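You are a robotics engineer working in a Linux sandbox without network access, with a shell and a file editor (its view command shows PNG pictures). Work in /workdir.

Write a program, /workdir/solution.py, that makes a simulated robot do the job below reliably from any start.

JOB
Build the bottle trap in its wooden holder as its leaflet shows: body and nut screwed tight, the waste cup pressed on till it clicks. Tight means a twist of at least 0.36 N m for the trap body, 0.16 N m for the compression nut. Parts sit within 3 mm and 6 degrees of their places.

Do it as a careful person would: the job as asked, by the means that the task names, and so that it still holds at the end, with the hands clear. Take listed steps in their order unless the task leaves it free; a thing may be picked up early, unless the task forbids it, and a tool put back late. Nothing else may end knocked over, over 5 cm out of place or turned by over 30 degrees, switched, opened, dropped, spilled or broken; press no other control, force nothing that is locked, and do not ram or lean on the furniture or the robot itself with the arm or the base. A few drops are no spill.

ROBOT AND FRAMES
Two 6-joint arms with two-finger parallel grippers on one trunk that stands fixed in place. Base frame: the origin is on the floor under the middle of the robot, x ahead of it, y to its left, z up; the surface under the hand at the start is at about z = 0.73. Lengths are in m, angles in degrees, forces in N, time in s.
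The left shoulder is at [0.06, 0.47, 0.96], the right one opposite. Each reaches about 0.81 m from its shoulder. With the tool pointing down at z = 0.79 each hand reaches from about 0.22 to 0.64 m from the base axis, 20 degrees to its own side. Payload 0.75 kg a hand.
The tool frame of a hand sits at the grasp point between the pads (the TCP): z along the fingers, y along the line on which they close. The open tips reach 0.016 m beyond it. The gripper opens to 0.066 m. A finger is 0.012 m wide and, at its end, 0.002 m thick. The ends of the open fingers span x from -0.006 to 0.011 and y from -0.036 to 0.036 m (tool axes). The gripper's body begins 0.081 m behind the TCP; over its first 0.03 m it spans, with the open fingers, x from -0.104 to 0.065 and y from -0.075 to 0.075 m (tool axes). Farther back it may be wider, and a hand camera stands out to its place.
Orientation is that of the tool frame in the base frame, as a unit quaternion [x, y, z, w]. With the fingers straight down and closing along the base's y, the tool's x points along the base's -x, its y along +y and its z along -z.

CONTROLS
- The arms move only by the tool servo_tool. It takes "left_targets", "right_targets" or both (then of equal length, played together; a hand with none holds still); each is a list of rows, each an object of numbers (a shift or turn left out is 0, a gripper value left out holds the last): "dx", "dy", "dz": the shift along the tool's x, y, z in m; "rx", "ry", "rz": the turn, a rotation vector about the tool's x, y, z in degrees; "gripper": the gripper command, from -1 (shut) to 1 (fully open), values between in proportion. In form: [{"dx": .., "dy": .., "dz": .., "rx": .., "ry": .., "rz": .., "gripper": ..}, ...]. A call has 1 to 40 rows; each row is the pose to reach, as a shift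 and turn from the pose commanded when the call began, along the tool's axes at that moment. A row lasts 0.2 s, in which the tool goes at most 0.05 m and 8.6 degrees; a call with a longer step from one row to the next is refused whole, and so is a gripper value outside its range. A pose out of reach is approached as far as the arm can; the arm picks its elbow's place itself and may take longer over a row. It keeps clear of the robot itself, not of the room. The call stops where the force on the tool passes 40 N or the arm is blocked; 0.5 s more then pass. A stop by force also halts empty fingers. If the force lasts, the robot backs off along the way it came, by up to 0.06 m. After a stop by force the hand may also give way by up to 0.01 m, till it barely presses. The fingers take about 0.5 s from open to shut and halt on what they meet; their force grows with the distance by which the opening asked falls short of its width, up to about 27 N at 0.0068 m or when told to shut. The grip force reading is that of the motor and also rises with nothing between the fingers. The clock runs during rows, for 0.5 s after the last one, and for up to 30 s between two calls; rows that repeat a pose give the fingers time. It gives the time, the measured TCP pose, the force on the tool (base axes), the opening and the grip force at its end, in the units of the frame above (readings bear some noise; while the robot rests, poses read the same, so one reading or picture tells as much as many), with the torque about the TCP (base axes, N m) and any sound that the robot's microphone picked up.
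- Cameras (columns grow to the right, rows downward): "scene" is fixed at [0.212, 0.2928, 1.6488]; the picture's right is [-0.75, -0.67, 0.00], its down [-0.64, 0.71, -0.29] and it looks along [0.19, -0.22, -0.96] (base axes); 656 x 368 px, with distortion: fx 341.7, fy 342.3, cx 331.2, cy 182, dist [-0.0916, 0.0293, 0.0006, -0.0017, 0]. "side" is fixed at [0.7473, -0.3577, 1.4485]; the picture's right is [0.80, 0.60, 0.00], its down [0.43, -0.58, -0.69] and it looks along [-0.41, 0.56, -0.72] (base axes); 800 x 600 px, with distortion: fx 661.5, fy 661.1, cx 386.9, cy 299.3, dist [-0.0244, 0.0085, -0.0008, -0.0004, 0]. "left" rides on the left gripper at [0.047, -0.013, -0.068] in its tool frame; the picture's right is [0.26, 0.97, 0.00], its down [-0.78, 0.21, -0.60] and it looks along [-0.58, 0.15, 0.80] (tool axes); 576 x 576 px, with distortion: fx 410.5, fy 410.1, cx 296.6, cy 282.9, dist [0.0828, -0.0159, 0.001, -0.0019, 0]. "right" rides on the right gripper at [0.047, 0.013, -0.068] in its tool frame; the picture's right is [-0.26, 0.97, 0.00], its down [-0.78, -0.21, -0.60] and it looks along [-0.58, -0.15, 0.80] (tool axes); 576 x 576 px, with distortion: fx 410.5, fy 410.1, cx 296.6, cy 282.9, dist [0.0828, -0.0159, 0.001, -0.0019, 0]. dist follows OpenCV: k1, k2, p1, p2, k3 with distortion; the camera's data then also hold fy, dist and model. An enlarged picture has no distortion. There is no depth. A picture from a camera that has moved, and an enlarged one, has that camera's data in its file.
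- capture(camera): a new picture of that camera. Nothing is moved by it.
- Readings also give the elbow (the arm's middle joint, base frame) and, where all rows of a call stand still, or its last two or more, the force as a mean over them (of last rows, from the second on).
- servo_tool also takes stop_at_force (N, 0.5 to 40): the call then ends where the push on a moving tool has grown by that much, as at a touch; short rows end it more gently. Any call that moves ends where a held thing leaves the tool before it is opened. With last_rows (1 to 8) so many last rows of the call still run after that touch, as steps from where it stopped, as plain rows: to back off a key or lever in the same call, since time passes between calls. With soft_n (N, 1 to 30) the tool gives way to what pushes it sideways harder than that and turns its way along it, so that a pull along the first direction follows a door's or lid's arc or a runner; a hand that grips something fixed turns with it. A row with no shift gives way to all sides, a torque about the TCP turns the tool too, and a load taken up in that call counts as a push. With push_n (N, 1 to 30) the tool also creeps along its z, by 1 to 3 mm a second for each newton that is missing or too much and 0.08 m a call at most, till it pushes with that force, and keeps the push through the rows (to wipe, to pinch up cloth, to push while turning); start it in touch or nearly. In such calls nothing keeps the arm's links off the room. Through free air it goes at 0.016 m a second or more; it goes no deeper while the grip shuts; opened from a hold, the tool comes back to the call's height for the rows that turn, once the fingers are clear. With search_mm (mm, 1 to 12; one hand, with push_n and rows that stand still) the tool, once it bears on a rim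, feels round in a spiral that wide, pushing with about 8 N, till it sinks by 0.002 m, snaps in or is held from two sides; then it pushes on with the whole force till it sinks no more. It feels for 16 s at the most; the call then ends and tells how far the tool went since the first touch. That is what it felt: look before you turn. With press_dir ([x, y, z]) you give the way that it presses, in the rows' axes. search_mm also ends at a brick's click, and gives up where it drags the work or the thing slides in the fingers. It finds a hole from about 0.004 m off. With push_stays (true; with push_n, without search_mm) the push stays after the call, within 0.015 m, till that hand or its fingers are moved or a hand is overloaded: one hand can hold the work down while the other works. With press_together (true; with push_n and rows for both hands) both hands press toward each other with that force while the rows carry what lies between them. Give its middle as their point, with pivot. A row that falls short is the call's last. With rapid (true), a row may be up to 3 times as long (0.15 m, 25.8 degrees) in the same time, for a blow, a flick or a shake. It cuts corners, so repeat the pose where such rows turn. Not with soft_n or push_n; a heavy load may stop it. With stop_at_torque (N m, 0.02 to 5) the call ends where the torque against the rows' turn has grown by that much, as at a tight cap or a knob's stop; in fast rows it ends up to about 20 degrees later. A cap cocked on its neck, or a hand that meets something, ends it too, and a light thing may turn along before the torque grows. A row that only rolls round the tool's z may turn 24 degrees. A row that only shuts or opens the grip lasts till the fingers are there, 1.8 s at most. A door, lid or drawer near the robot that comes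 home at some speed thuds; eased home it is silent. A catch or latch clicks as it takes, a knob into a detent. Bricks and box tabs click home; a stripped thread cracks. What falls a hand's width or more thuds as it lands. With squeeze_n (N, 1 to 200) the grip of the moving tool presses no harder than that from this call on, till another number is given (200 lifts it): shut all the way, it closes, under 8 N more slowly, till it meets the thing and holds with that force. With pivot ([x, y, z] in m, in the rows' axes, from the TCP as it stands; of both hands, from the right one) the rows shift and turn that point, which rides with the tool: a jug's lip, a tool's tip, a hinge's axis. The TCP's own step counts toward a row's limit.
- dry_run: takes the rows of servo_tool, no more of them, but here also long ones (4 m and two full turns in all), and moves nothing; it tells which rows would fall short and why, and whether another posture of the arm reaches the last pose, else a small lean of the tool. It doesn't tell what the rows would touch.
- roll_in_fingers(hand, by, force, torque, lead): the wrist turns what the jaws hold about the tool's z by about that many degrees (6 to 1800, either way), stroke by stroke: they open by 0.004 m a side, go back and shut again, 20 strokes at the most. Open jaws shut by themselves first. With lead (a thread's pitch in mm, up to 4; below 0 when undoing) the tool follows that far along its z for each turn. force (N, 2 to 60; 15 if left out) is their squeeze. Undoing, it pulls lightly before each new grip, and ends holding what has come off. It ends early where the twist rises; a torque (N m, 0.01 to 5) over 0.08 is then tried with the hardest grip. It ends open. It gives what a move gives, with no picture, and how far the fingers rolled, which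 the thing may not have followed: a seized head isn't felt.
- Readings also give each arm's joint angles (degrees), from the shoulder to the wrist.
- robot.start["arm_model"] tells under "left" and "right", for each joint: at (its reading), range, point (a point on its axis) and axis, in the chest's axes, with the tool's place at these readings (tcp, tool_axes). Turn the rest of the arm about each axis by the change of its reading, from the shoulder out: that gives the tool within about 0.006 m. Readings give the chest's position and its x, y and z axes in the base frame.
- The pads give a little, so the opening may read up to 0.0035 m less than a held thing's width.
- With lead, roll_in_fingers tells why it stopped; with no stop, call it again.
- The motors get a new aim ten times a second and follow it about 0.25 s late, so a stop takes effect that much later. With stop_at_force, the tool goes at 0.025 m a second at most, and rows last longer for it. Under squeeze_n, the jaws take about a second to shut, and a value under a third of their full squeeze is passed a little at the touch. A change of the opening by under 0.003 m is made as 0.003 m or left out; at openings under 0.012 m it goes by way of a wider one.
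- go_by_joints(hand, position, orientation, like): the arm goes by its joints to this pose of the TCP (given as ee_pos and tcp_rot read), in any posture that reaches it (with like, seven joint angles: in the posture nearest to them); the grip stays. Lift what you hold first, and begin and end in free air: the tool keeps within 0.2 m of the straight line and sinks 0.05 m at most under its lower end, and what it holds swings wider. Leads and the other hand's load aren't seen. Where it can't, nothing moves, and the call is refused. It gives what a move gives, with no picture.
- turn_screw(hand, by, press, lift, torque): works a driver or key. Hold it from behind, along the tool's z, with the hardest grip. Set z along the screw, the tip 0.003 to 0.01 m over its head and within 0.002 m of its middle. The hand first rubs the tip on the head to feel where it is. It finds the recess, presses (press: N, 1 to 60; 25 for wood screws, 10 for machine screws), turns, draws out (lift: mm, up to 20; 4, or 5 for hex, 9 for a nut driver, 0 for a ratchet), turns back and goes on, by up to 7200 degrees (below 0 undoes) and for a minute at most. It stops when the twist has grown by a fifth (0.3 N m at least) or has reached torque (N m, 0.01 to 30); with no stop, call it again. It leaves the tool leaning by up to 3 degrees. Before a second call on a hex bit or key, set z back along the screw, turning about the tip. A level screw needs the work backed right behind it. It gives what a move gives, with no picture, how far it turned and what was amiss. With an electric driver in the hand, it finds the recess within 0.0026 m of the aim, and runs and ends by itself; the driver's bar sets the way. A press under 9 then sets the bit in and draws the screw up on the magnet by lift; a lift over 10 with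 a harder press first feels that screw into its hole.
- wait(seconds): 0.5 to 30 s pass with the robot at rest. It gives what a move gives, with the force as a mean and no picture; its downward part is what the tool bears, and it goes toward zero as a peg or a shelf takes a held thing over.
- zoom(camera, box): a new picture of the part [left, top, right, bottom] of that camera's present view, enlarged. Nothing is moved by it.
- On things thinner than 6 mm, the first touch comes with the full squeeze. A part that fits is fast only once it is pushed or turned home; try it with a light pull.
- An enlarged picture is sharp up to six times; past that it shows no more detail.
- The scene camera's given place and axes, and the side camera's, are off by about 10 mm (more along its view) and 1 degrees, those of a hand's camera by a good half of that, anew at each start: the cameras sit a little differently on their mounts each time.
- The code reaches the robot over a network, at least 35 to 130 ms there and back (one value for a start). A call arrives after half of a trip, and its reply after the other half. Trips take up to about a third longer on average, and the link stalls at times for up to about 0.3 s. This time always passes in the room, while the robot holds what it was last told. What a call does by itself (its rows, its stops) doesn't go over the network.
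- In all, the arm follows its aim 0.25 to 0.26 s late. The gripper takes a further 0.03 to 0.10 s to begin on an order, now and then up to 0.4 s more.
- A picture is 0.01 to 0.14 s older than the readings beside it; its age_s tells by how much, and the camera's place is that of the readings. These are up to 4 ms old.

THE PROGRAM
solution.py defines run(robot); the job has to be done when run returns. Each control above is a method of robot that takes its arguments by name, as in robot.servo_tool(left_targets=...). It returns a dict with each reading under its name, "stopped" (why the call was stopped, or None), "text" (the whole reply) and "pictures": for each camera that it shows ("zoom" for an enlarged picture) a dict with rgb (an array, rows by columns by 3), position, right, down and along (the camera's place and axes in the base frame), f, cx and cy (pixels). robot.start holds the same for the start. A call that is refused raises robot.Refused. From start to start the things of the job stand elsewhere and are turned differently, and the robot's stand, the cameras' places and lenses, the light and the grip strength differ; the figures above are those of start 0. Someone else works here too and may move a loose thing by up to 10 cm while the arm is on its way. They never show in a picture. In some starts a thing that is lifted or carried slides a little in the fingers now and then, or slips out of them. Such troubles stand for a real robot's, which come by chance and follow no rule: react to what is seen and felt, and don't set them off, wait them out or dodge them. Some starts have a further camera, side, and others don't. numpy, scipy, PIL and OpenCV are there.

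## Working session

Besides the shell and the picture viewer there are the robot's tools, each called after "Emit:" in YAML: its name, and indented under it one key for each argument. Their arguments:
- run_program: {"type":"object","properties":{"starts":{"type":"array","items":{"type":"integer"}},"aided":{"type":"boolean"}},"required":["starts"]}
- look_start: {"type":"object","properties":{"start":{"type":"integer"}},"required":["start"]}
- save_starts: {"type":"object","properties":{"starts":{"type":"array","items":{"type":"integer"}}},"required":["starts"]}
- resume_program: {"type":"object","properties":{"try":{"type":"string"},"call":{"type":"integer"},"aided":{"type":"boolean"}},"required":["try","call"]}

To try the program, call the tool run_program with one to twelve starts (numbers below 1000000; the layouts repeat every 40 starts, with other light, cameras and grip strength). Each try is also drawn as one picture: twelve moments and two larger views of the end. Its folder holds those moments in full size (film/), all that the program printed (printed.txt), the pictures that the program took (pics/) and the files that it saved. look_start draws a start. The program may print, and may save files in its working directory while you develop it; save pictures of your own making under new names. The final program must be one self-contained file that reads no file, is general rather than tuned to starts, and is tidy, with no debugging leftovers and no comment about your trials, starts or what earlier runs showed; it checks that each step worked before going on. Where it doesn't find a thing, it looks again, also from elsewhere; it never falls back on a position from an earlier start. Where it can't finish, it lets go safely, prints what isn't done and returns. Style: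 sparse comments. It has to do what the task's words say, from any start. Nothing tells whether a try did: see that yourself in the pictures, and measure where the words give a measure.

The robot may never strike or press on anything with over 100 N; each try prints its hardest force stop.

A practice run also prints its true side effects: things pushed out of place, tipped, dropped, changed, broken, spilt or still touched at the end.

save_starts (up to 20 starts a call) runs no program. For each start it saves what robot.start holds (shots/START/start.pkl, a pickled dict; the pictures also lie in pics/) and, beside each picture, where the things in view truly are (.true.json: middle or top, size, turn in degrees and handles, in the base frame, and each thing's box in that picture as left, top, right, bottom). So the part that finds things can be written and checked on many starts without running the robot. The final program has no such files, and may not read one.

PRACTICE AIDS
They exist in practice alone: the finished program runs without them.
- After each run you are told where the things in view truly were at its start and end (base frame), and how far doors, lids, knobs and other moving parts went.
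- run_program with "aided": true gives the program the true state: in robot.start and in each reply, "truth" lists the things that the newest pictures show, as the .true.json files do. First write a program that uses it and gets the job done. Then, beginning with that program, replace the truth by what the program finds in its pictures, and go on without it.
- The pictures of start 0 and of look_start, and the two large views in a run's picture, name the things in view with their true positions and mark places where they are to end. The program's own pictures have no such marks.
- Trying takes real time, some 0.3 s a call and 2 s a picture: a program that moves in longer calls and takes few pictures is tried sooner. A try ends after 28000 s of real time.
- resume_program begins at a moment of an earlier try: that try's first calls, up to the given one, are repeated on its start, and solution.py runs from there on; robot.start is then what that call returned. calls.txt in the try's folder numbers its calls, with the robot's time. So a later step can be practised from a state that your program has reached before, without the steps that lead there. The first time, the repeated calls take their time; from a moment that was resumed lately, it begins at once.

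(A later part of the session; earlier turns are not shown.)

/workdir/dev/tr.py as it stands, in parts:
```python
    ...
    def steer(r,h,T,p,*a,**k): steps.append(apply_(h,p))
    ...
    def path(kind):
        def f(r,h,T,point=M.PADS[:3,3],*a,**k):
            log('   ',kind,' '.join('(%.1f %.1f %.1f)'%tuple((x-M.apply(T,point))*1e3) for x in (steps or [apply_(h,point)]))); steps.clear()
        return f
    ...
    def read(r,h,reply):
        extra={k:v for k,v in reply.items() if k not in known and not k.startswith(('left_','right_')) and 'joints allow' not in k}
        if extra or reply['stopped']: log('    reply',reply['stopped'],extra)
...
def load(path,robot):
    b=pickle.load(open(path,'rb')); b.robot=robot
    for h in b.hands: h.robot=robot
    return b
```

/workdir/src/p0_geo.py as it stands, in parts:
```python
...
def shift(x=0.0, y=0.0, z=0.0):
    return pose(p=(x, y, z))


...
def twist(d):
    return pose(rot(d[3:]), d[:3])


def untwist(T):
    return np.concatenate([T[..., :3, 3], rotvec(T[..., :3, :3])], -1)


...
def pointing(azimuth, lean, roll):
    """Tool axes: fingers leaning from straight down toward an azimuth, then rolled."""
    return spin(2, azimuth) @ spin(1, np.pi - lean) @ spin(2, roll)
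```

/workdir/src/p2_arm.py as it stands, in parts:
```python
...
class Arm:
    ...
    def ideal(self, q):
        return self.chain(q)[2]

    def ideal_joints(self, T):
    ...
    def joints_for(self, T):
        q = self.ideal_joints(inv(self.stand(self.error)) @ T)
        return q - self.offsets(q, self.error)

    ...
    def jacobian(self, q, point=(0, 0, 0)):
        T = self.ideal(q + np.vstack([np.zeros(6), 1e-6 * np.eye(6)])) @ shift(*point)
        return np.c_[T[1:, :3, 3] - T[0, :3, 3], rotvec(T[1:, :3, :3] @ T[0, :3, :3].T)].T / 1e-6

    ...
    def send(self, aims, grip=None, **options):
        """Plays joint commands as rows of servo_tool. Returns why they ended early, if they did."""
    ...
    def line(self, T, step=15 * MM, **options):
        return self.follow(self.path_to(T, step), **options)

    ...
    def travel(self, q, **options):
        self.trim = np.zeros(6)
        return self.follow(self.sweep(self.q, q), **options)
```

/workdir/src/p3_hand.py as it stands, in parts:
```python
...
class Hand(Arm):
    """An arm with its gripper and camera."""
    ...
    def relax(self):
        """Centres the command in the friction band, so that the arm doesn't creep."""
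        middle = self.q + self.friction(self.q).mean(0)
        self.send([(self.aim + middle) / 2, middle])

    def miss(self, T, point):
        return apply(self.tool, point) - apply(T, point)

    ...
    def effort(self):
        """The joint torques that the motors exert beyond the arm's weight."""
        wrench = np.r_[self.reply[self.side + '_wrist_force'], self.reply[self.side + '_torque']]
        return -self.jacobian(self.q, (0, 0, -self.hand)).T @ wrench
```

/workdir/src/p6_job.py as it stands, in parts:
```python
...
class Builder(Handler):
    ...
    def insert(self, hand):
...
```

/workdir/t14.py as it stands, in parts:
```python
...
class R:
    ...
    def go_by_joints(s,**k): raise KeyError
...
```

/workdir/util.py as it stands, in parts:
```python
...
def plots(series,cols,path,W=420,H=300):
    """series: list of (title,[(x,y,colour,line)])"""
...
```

Emit:
run_program:
  starts: [1]

```text
start 1: the program ran to its end; ended at 44 s after 51 calls; force stops 0; side effects: none; picture: runs/039_start1/film.png
truly, at the start (base frame, m): trap bowl middle [0.607, -0.085, 0.76], turned -13.0 degrees; bowl seal middle [0.347, -0.005, 0.746], turned -80.0 degrees; inlet tube middle [0.395, -0.231, 0.782], turned 7.0 degrees; tube seal middle [0.361, -0.084, 0.747], turned -80.0 degrees; basket strainer middle [0.367, 0.097, 0.744], turned 102.0 degrees; trap body middle [0.595, 0.13, 0.756], turned 166.0 degrees; compression nut middle [0.478, 0.092, 0.742], turned 161.0 degrees; waste cup middle [0.582, -0.261, 0.749], turned 91.0 degrees; seal rest middle [0.353, -0.04, 0.737], turned 10.0 degrees; tube stand middle [0.575, -0.185, 0.747], turned -90.0 degrees; soap tank middle [0.36, 0.26, 0.753], turned -90.0 degrees;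 drip dish middle [0.445, 0.26, 0.738], turned -90.0 degrees
truly, at the end (base frame, m): trap bowl middle [0.607, -0.085, 0.76], turned -13.0 degrees; bowl seal middle [0.347, -0.005, 0.746], turned -80.0 degrees; inlet tube middle [0.395, -0.231, 0.782], turned 7.0 degrees; tube seal middle [0.361, -0.084, 0.747], turned -80.0 degrees; basket strainer middle [0.367, 0.097, 0.744], turned 102.0 degrees; trap body middle [0.595, 0.13, 0.756], turned 166.0 degrees; compression nut middle [0.478, 0.092, 0.742], turned 161.0 degrees; waste cup middle [0.582, -0.261, 0.749], turned 91.0 degrees; seal rest middle [0.353, -0.04, 0.737], turned 10.0 degrees; drip dish middle [0.445, 0.26, 0.738], turned -90.0 degrees; bristle head middle [0.54, 0.26, 0.749], turned -90.0 degrees; soap tank middle [0.36, 0.26, 0.753], turned -90.0 degrees; tank cap middle [0.615, 0.26, 0.739], turned -90.0 degrees; tube stand middle [0.575, -0.185, 0.747], turned -90.0 degrees; plate divider middle [0.425, -0.63, 0.778], turned -90.0 degrees; trap leaflet middle [0.809, -0.07, 0.863], turned -86.0 degrees
23 -0.52]
4 0.45 [-0.07 -0.15  0.03  0.26  0.54 -0.34] [-0.11 -0.47 -0.21  0.08  0.64 -0.48]
4 0.60 [-0.07 -0.15  0.03  0.26  0.55 -0.34] [-0.01 -0.48 -0.06  0.08  0.59 -0.45]
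4 0.75 [-0.07 -0.14  0.01  0.26  0.54 -0.34] [-0.06 -0.66  0.34  0.12  0.31 -0.43]
4 0.90 [-0.08 -0.16  0.03  0.28  0.66 -0.32] [-0.36 -0.35 -0.1   0.41  0.86 -0.24]
4 1.05 [-0.08 -0.15  0.04  0.3   0.65 -0.38] [-0.46 -0.77  0.46  0.46  0.59 -0.28]
4 1.20 [-0.08 -0.16  0.08  0.29  1.37 -0.36] [-0.08 -0.31 -0.27  0.2   1.56 -0.43]
4 1.35 [-0.08 -0.15  0.03  0.29  1.42 -0.36] [-0.01 -0.33 -0.31  0.17  1.61 -0.47]
4 1.50 [-0.08 -0.17  0.04  0.31  1.37 -0.38] [-0.27 -0.48  0.02  0.22  1.38 -0.4 ]
4 1.65 [-0.09 -0.17  0.03  0.31  1.37 -0.39] [-0.19 -0.39  0.05  0.23  1.39 -0.47]
4 1.80 [-0.09 -0.18  0.05  0.31  1.54 -0.36] [-0.27 -0.33 -0.05  0.48  1.72 -0.34]
4 1.95 [-0.1  -0.18  0.05  0.32  1.54 -0.37] [-0.27 -0.38  0.22  0.44  1.62 -0.27]
4 0.00 [-0.1  -0.21  0.06  0.19  0.36 -0.4 ] [-0.17 -0.4  -0.04  0.06  0.16 -0.46]
2 0.15 [-0.11 -0.21  0.05  0.22  0.24 -0.4 ] [ 0.03 -0.22  0.03  0.03  0.01 -0.62]
2 0.30 [-0.1  -0.22  0.05  0.19  0.24 -0.01] [-0.18 -0.23 -0.13  0.15  0.45 -0.03]
2 0.45 [-0.1  -0.22  0.05  0.19  0.24 -0.01] [-0.09 -0.64  0.4   0.29  0.03 -0.01]
2 0.60 [-0.1  -0.18  0.28  0.19  0.03 -0.01] [-0.13 -0.47  0.74  0.29 -0.2   0.09]
2 0.75 [-0.13 -0.22  0.53  0.18  0.32 -0.  ] [-0.09 -0.19  0.1   0.08  0.5  -0.  ]
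2 0.90 [-0.13 -0.2   0.45  0.22  0.54 -0.  ] [-0.03 -0.39  0.59  0.03  0.35 -0.14]
2 1.05 [-0.12 -0.19  0.45  0.2   0.43  0.  ] [ 0.03 -0.23  0.7   0.04  0.23 -0.15]
2 1.20 [-0.11 -0.2   0.65  0.18  0.14  0.01] [ 0.09 -0.52  1.    0.09 -0.05 -0.06]
2 1.35 [-0.1  -0.18  0.82  0.21  0.13  0.01] [-0.14 -0.27  0.97  0.06  0.31  0.01]
2 0.00 [-0.09 -0.19  0.22  0.11  0.31  0.01] [-0.03 -0.35 -0.4   0.14  0.41  0.02]
5 0.15 [-0.07 -0.21  0.11  0.1   0.32  0.02] [-0.2  -0.12 -0.4   0.17  0.48  0.13]
5 0.30 [-0.07 -0.21  0.02  0.08  0.32  0.02] [-0.08 -0.42 -0.6   0.16  0.48  0.16]
5 0.45 [-0.07 -0.22  0.01  0.12  0.3   0.25] [-0.21 -0.43 -0.1   0.3   0.09  0.39]
5 0.60 [-0.08 -0.2  -0.05  0.11  0.3   0.24] [-0.32 -0.08 -0.15  0.28  0.16  0.45]
5 0.75 [-0.1  -0.21 -0.06  0.21  0.33  0.16] [ 0.03 -0.35 -0.26  0.34  0.17  0.3 ]
5 0.90 [-0.1  -0.22 -0.05  0.21  0.27  0.16] [-0.1  -0.15 -0.15  0.45  0.15  0.39]
5 1.05 [-0.1  -0.22 -0.06  0.22  0.27  0.44] [-0.36 -0.44 -0.21  0.4   0.07  0.55]
5 0.00 [-0.11 -0.25 -0.07  0.05  0.32  0.35] [ 0.15 -0.31 -0.45 -0.14  0.51  0.12]
```

```bash
cd /workdir && head -18 runs/039_start1/printed.txt
```

```text
[46.42 37.42 66.43 -0.4  58.85  0.71] [-0.01 -1.6  -0.44  0.07  0.12  0.01]
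3 0.15 [ 0.01 -0.    0.02  0.18  0.03 -0.01] [-0.06 -0.82  0.08  0.33 -0.06  0.04]
3 0.30 [ 0.   -0.01  0.02  0.18  0.03 -0.01] [-0.36 -0.62  0.13  0.37 -0.06  0.01]
3 0.45 [ 0.   -0.01  0.03  0.2   0.04  0.04] [-0.15 -0.46  0.24  0.33 -0.06  0.15]
3 0.60 [-0.01 -0.02  0.07  0.41 -0.05  0.04] [ 0.06 -0.35  0.34  0.49 -0.17 -0.01]
3 0.75 [ 0.01 -0.03  0.07  0.63 -0.04  0.01] [ 0.13 -0.71  0.16  0.83 -0.13  0.11]
3 0.90 [-0.02 -0.08  0.14  0.9  -0.08  0.02] [-0.15 -0.58  0.31  1.04 -0.18  0.09]
3 1.05 [-0.02 -0.1   0.17  0.9  -0.09  0.02] [-0.07 -0.57  0.35  0.98 -0.16  0.06]
3 1.20 [-0.   -0.09  0.16  1.13 -0.09 -0.01] [-0.02 -0.49 -0.07  1.39 -0.03  0.25]
3 1.35 [-0.01 -0.09  0.15  1.31 -0.07  0.  ] [-0.2  -0.86  0.27  1.47 -0.14  0.1 ]
3 1.50 [-0.   -0.1   0.16  1.37 -0.07 -0.01] [ 0.1  -0.7   0.29  1.45 -0.14  0.02]
3 1.65 [-0.02 -0.12  0.15  1.61 -0.05  0.01] [-0.01 -0.51 -0.08  1.75  0.04  0.14]
3 1.80 [-0.02 -0.13  0.15  1.61 -0.04  0.01] [-0.38 -0.49 -0.1   1.71  0.02  0.07]
3 1.95 [-0.02 -0.13  0.13  1.78 -0.06  0.03] [ 0.21 -0.44 -0.02  1.95  0.    0.1 ]
3 0.00 [-0.03 -0.14  0.14  0.63  0.31 -0.21] [-0.11 -0.23 -0.39  0.43  0.51 -0.36]
4 0.15 [-0.02 -0.12  0.06  0.53  0.36 -0.19] [-0.   -0.42 -0.49  0.35  0.49 -0.45]
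4 0.30 [-0.05 -0.14  0.03  0.55  0.36 -0.26] [ 0.   -0.45  0.04  0.37  0.23 -0.52]
4 0.45 [-0.07 -0.15  0.03  0.26  0.54 -0.34] [-0.11 -0.47 -0.21  0.08  0.64 -0.48]
```

```bash
cd /workdir && cat > solution.py <<'EOF'
import sys; sys.path[:0]=['/workdir/dev','/workdir/src']
import tr, p6_job as M
from p6_job import *
np.set_printoptions(precision=2)
def gbj(A,aim):
    T=A.ideal(aim); A.aim=aim.copy()
    A.read(A.robot.go_by_joints(hand=A.side,position=T[:3,3].tolist(),orientation=Rotation.from_matrix(T[:3,:3]).as_quat().tolist(),like=np.insert(aim*A.mirror/DEG,2,0).tolist()))
def run(robot):
    A=Hand(robot,'left'); B=Hand(robot,'right'); B.travel(B.joints_for(shift(0.2,-0.66,1.05)@pointing(-55*DEG,0,0)))
    A.travel(A.joints_for(shift(.46,.05,.9)@pointing(-.8,.3,0))); A.relax(); q0=A.q.copy(); aim=A.aim.copy(); rng=np.random.default_rng(0); e5=np.eye(6)[5]*DEG; D={}
    for tag,f in (('plain',lambda a:A.send([a,a])),('roll2',lambda a:A.send([a+2*e5,a])),('roll6',lambda a:A.send([a+6*e5,a])),('gbj',lambda a:gbj(A,a))):
        C=[];X=[]
        for k in range(30):
            a=aim+rng.normal(0,.25,6)*DEG; f(a); c=A.q+A.effort()/A.STIFFNESS; C.append((c-a)/DEG); X.append(tr.np.r_[untwist(inv(A.ideal(a))@A.ideal(c))/np.r_[[MM]*3,[DEG]*3]])
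        print(tag,'sd',np.std(C,0),'mean',np.mean(C,0),'cart sd',np.std(X,0)); D[tag]=(C,X)
    tr.pickle.dump(D,open('ik.pkl','wb'))
EOF
```

```text
(no output)
```

Emit:
run_program:
  starts: [1]

```text
start 1: the program ran to its end; ended at 118 s after 125 calls; force stops 0; side effects: none; picture: runs/040_start1/film.png
truly, at the start (base frame, m): trap bowl middle [0.607, -0.085, 0.76], turned -13.0 degrees; bowl seal middle [0.347, -0.005, 0.746], turned -80.0 degrees; inlet tube middle [0.395, -0.231, 0.782], turned 7.0 degrees; tube seal middle [0.361, -0.084, 0.747], turned -80.0 degrees; basket strainer middle [0.367, 0.097, 0.744], turned 102.0 degrees; trap body middle [0.595, 0.13, 0.756], turned 166.0 degrees; compression nut middle [0.478, 0.092, 0.742], turned 161.0 degrees; waste cup middle [0.582, -0.261, 0.749], turned 91.0 degrees; seal rest middle [0.353, -0.04, 0.737], turned 10.0 degrees; tube stand middle [0.575, -0.185, 0.747], turned -90.0 degrees; soap tank middle [0.36, 0.26, 0.753], turned -90.0 degrees; drip dish middle [0.445, 0.26, 0.738], turned -90.0 degrees
truly, at the end (base frame, m): trap bowl middle [0.607, -0.085, 0.76], turned -13.0 degrees; bowl seal middle [0.347, -0.005, 0.746], turned -80.0 degrees; inlet tube middle [0.395, -0.231, 0.782], turned 7.0 degrees; tube seal middle [0.361, -0.084, 0.747], turned -80.0 degrees; basket strainer middle [0.367, 0.097, 0.744], turned 102.0 degrees; trap body middle [0.595, 0.13, 0.756], turned 166.0 degrees; compression nut middle [0.478, 0.092, 0.742], turned 161.0 degrees; waste cup middle [0.582, -0.261, 0.749], turned 91.0 degrees; seal rest middle [0.353, -0.04, 0.737], turned 10.0 degrees; drip dish middle [0.445, 0.26, 0.738], turned -90.0 degrees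; bristle head middle [0.54, 0.26, 0.749], turned -90.0 degrees; soap tank middle [0.36, 0.26, 0.753], turned -90.0 degrees; tank cap middle [0.615, 0.26, 0.739], turned -90.0 degrees; tube stand middle [0.575, -0.185, 0.747], turned -90.0 degrees; plate divider middle [0.425, -0.63, 0.778], turned -90.0 degrees; trap leaflet middle [0.809, -0.07, 0.863], turned -86.0 degrees
plain sd [0.13 0.17 0.26 0.16 0.27 0.2 ] mean [ 0.01  1.14  0.45 -0.02  0.01  0.02] cart sd [0.77 1.3  1.16 0.13 0.22 0.22]
roll2 sd [0.13 0.16 0.2  0.14 0.22 0.15] mean [ 0.04  1.15  0.52  0.04 -0.06  0.13] cart sd [0.91 1.32 1.42 0.12 0.22 0.22]
roll6 sd [0.1  0.16 0.18 0.16 0.21 0.16] mean [-0.03  1.1   0.45  0.04 -0.    0.22] cart sd [0.82 1.04 1.17 0.13 0.23 0.2 ]
gbj sd [0.14 0.13 0.23 0.15 0.22 0.17] mean [ 0.07  1.27  0.32 -0.01  0.07  0.07] cart sd [0.83 1.28 1.27 0.11 0.17 0.21]
```

```bash
cd /workdir && cat > t15.py <<'EOF'
import pickle,numpy as np
from util import plots
np.set_printoptions(precision=2,suppress=True,linewidth=150)
D=pickle.load(open('runs/040_start1/ik.pkl','rb')); rng=np.random.default_rng(0)
C=np.vstack([D[k][0] for k in D]); X=np.vstack([D[k][1] for k in D]); a=np.array([rng.normal(0,.25,6) for _ in range(120)])
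print(np.corrcoef(C.T)); print(np.corrcoef(X.T))
da=np.diff(a,axis=0,prepend=0*a[:1])
for j in range(6):
    F=np.c_[np.ones(120),a,da]; c=np.linalg.lstsq(F,C[:,j],rcond=None)[0]; print(j,c[1:7],c[7:],'%.2f %.2f'%(C[:,j].std(),(C[:,j]-F@c).std()))
plots([(str(j),[(a[:,j],C[:,j]+a[:,j])]) for j in range(6)],3,'v/a.png',400,300)
EOF
python t15.py
```

```text
[[ 1.    0.06 -0.1  -0.3   0.05  0.06]
 [ 0.06  1.   -0.54 -0.04  0.62 -0.22]
 [-0.1  -0.54  1.    0.06 -0.92  0.15]
 [-0.3  -0.04  0.06  1.   -0.05 -0.17]
 [ 0.05  0.62 -0.92 -0.05  1.   -0.16]
 [ 0.06 -0.22  0.15 -0.17 -0.16  1.  ]]
[[ 1.    0.05  0.88 -0.02  0.73  0.03]
 [ 0.05  1.    0.01 -0.37  0.01 -0.49]
 [ 0.88  0.01  1.   -0.01  0.77  0.11]
 [-0.02 -0.37 -0.01  1.   -0.03 -0.18]
 [ 0.73  0.01  0.77 -0.03  1.    0.15]
 [ 0.03 -0.49  0.11 -0.18  0.15  1.  ]]
0 [-0.03 -0.29 -0.08 -0.06  0.07 -0.09] [-0.03  0.15  0.04  0.02 -0.06  0.  ] 0.13 0.12
1 [-0.08 -0.03  0.07  0.08  0.03 -0.03] [-0.04  0.01 -0.04 -0.08 -0.05  0.06] 0.17 0.16
2 [ 0.05 -0.2  -0.05 -0.06  0.01  0.2 ] [ 0.05  0.18  0.11  0.06  0.1  -0.16] 0.23 0.22
3 [ 0.02  0.03  0.15  0.   -0.04 -0.18] [-0.   -0.03 -0.12 -0.    0.11  0.18] 0.16 0.14
4 [-0.1   0.21  0.1   0.11 -0.18 -0.12] [-0.04 -0.14 -0.17 -0.11 -0.03  0.16] 0.24 0.22
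5 [-0.12 -0.15 -0.04  0.05 -0.1  -0.04] [ 0.07  0.1   0.04  0.09  0.08 -0.11] 0.19 0.17
```

View /workdir/v/a.png

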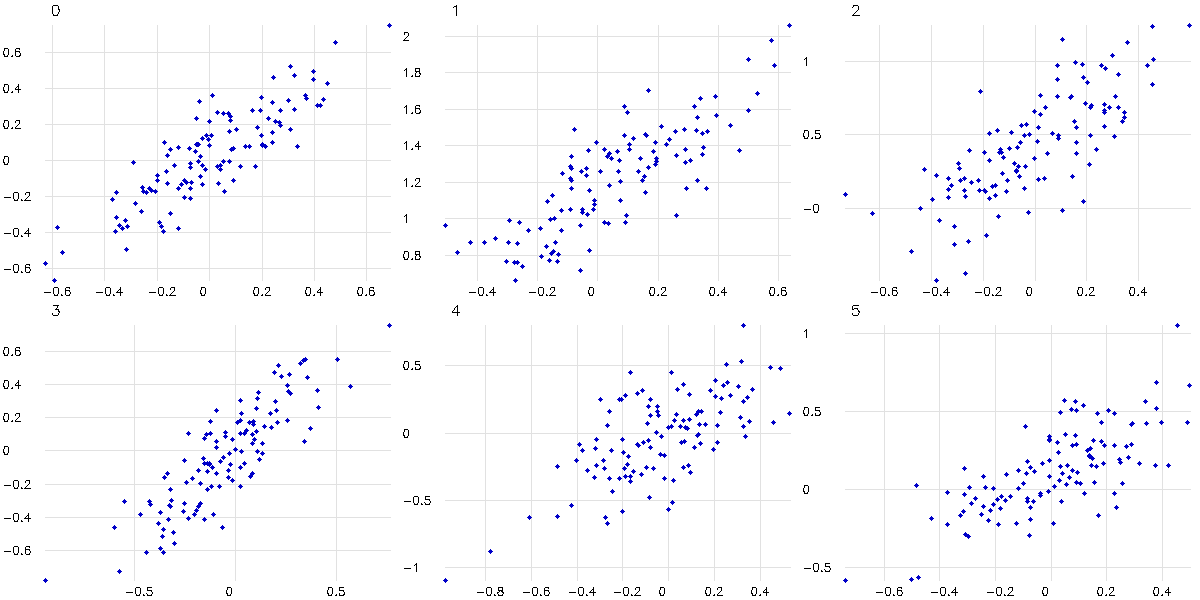

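```bash
cd /workdir && cat > solution.py <<'EOF'
import sys; sys.path[:0]=['/workdir/dev','/workdir/src']
import tr, p6_job as M
from p6_job import *
np.set_printoptions(precision=2)
def run(robot):
    A=Hand(robot,'left'); B=Hand(robot,'right'); B.travel(B.joints_for(shift(0.2,-0.66,1.05)@pointing(-55*DEG,0,0)))
    A.travel(A.joints_for(shift(.46,.05,.9)@pointing(-.8,.3,0))); A.relax(); q0=A.q.copy(); aim=A.aim.copy(); rng=np.random.default_rng(0); T=A.ideal(aim)
    for tag,f in (('trans2',lambda:shift(*rng.normal(0,2*MM,3))@T),('trans.2',lambda:shift(*rng.normal(0,.2*MM,3))@T),('trans.02',lambda:shift(*rng.normal(0,.02*MM,3))@T),('rot.03',lambda:T@twist(np.r_[0,0,0,rng.normal(0,.03*DEG,3)]))):
        C=[]
        for k in range(25):
            a=A.ideal_joints(f()); A.send([a,a]); c=A.q+A.effort()/A.STIFFNESS; C.append((c-a)/DEG)
        print(tag,'sd',np.std(C,0),'mean',np.mean(C,0)); print(np.array(C)[:,4])
EOF
```

```text
(no output)
```

Emit:
run_program:
  starts: [1]

```text
start 1: the program ran to its end; ended at 104 s after 105 calls; force stops 0; side effects: none; picture: runs/041_start1/film.png
truly, at the start (base frame, m): trap bowl middle [0.607, -0.085, 0.76], turned -13.0 degrees; bowl seal middle [0.347, -0.005, 0.746], turned -80.0 degrees; inlet tube middle [0.395, -0.231, 0.782], turned 7.0 degrees; tube seal middle [0.361, -0.084, 0.747], turned -80.0 degrees; basket strainer middle [0.367, 0.097, 0.744], turned 102.0 degrees; trap body middle [0.595, 0.13, 0.756], turned 166.0 degrees; compression nut middle [0.478, 0.092, 0.742], turned 161.0 degrees; waste cup middle [0.582, -0.261, 0.749], turned 91.0 degrees; seal rest middle [0.353, -0.04, 0.737], turned 10.0 degrees; tube stand middle [0.575, -0.185, 0.747], turned -90.0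 degrees; soap tank middle [0.36, 0.26, 0.753], turned -90.0 degrees; drip dish middle [0.445, 0.26, 0.738], turned -90.0 degrees
truly, at the end (base frame, m): trap bowl middle [0.607, -0.085, 0.76], turned -13.0 degrees; bowl seal middle [0.347, -0.005, 0.746], turned -80.0 degrees; inlet tube middle [0.395, -0.231, 0.782], turned 7.0 degrees; tube seal middle [0.361, -0.084, 0.747], turned -80.0 degrees; basket strainer middle [0.367, 0.097, 0.744], turned 102.0 degrees; trap body middle [0.595, 0.13, 0.756], turned 166.0 degrees; compression nut middle [0.478, 0.092, 0.742], turned 161.0 degrees; waste cup middle [0.582, -0.261, 0.749], turned 91.0 degrees; seal rest middle [0.353, -0.04, 0.737], turned 10.0 degrees; drip dish middle [0.445, 0.26, 0.738], turned -90.0 degrees; bristle head middle [0.54, 0.26, 0.749], turned -90.0 degrees; soap tank middle [0.36, 0.26, 0.753], turned -90.0 degrees; tank cap middle [0.615, 0.26, 0.739], turned -90.0 degrees; tube stand middle [0.575, -0.185, 0.747], turned -90.0 degrees; plate divider middle [0.425, -0.63, 0.778], turned -90.0 degrees; trap leaflet middle [0.809, -0.07, 0.863], turned -86.0 degrees
trans2 sd [0.12 0.15 0.16 0.14 0.13 0.16] mean [-0.04  1.22  0.25  0.2   0.17 -0.29]
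[ 0.22  0.18  0.11  0.28  0.17  0.25  0.3   0.11  0.14  0.31  0.35  0.32  0.24  0.35  0.31  0.16  0.27  0.07 -0.06  0.03  0.07 -0.01 -0.06 -0.01  0.07]
trans.2 sd [0.12 0.14 0.12 0.04 0.07 0.07] mean [ 0.08  1.17  0.3  -0.02  0.08 -0.05]
[ 0.06  0.04  0.08  0.12  0.01  0.08 -0.01  0.02  0.07  0.15  0.11 -0.04 -0.03  0.05 -0.03  0.04  0.16  0.14  0.11  0.16  0.14  0.19  0.1   0.17  0.06]
trans.02 sd [0.14 0.13 0.12 0.04 0.08 0.05] mean [ 0.07  1.16  0.37 -0.03  0.05 -0.05]
[ 0.11  0.09  0.1   0.15  0.11  0.12  0.11  0.1   0.12  0.08  0.07  0.1   0.11  0.1   0.11  0.12 -0.03 -0.04 -0.06 -0.05 -0.05 -0.08 -0.03 -0.06 -0.02]
rot.03 sd [0.12 0.11 0.07 0.06 0.07 0.05] mean [-0.01  1.09  0.52  0.01 -0.02 -0.17]
[-0.1   0.   -0.11  0.02  0.16 -0.02 -0.1  -0.16 -0.04  0.05  0.   -0.12  0.07 -0.06  0.03 -0.08  0.03  0.01 -0.03  0.01  0.05 -0.05 -0.04 -0.04  0.06]
```

```bash
cd /workdir && cat > solution.py <<'EOF'
import sys; sys.path[:0]=['/workdir/dev','/workdir/src']
import tr, p6_job as M
from p6_job import *
np.set_printoptions(precision=2)
def run(robot):
    A=Hand(robot,'left'); B=Hand(robot,'right'); B.travel(B.joints_for(shift(0.2,-0.66,1.05)@pointing(-55*DEG,0,0)))
    P=np.array([.004,0,.04]); R={}
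    def cur(T,h,s): A.steer(shift(z=A.miss(T,P)[2]-s)@T,P,(1,1,0))
    def cart(g):
        def f(T,h,s):
            a=A.ideal_joints(shift(*-g*A.miss(T,P)[:2],-s)@A.ideal(A.aim)); A.send([a,a])
        return f
    def main(g):
        def f(T,h,s):
            d=np.r_[-g*A.miss(T,P)[:2],-s]; dq=np.linalg.solve(A.jacobian(A.q,P)[:3,:3],d); a=A.aim+np.r_[dq,0,0,0]; A.send([a,a])
        return f
    for T in (shift(.46,.05,.9)@pointing(-.8,.3,0),shift(.43,.1,.88)@pointing(-.8,0,1),shift(.46,.02,.9)@pointing(-.3,.7,-1.2)):
        A.travel(A.joints_for(shift(z=.03)@T))
        for rep in range(2):
          for tag,f in (('cur',cur),('cart.6',cart(.6)),('cart1',cart(1)),('main.7',main(.7))):
            A.trim*=0; A.line(shift(z=.03)@T); A.line(shift(z=.012)@T,6*MM); E=[A.miss(T,P)]
            for k in range(8): f(T,0,1.2*MM); E.append(A.miss(T,P))
            R.setdefault(tag,[]).append(np.array(E)*1e3)
    for tag,E in R.items():
        E=np.array(E); l=norm(E[...,:2],axis=2); dz=np.diff(E[...,2],axis=1); print(tag,'lat',np.sqrt((l**2).mean(0)),'max %.1f'%l[:,3:].max(),'dz %.2f %.2f %.1f'%(dz.mean(),dz.std(),dz.min()))
EOF
```

```text
(no output)
```

Emit:
run_program:
  starts: [1]

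```text
start 1: the program ran to its end; ended at 288 s after 246 calls; force stops 0; side effects: none; picture: runs/042_start1/film.png
truly, at the start (base frame, m): trap bowl middle [0.607, -0.085, 0.76], turned -13.0 degrees; bowl seal middle [0.347, -0.005, 0.746], turned -80.0 degrees; inlet tube middle [0.395, -0.231, 0.782], turned 7.0 degrees; tube seal middle [0.361, -0.084, 0.747], turned -80.0 degrees; basket strainer middle [0.367, 0.097, 0.744], turned 102.0 degrees; trap body middle [0.595, 0.13, 0.756], turned 166.0 degrees; compression nut middle [0.478, 0.092, 0.742], turned 161.0 degrees; waste cup middle [0.582, -0.261, 0.749], turned 91.0 degrees; seal rest middle [0.353, -0.04, 0.737], turned 10.0 degrees; tube stand middle [0.575, -0.185, 0.747], turned -90.0 degrees; soap tank middle [0.36, 0.26, 0.753], turned -90.0 degrees; drip dish middle [0.445, 0.26, 0.738], turned -90.0 degrees
truly, at the end (base frame, m): trap bowl middle [0.607, -0.085, 0.76], turned -13.0 degrees; bowl seal middle [0.347, -0.005, 0.746], turned -80.0 degrees; inlet tube middle [0.395, -0.231, 0.782], turned 7.0 degrees; tube seal middle [0.361, -0.084, 0.747], turned -80.0 degrees; basket strainer middle [0.367, 0.097, 0.744], turned 102.0 degrees; trap body middle [0.595, 0.13, 0.756], turned 166.0 degrees; compression nut middle [0.478, 0.092, 0.742], turned 161.0 degrees; waste cup middle [0.582, -0.261, 0.749], turned 91.0 degrees; seal rest middle [0.353, -0.04, 0.737], turned 10.0 degrees; tube stand middle [0.575, -0.185, 0.747], turned -90.0 degrees; drip dish middle [0.445, 0.26, 0.738], turned -90.0 degrees; bristle head middle [0.54, 0.26, 0.749], turned -90.0 degrees; soap tank middle [0.36, 0.26, 0.753], turned -90.0 degrees; tank cap middle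 [0.615, 0.26, 0.739], turned -90.0 degrees; plate divider middle [0.425, -0.63, 0.778], turned -90.0 degrees; trap leaflet middle [0.809, -0.07, 0.863], turned -86.0 degrees
cur lat [0.7  0.6  0.68 0.74 0.64 0.78 0.7  0.94 0.91] max 1.5 dz -1.68 0.85 -4.0
cart.6 lat [0.63 0.64 0.69 0.82 0.88 0.98 0.9  0.84 0.58] max 1.8 dz -1.50 0.93 -4.2
cart1 lat [0.61 0.95 1.18 1.04 0.69 0.98 1.41 0.91 0.86] max 2.0 dz -1.68 1.51 -6.6
main.7 lat [0.69 1.29 1.38 0.98 1.3  1.26 1.28 0.93 0.68] max 1.9 dz -1.74 1.46 -6.7
```

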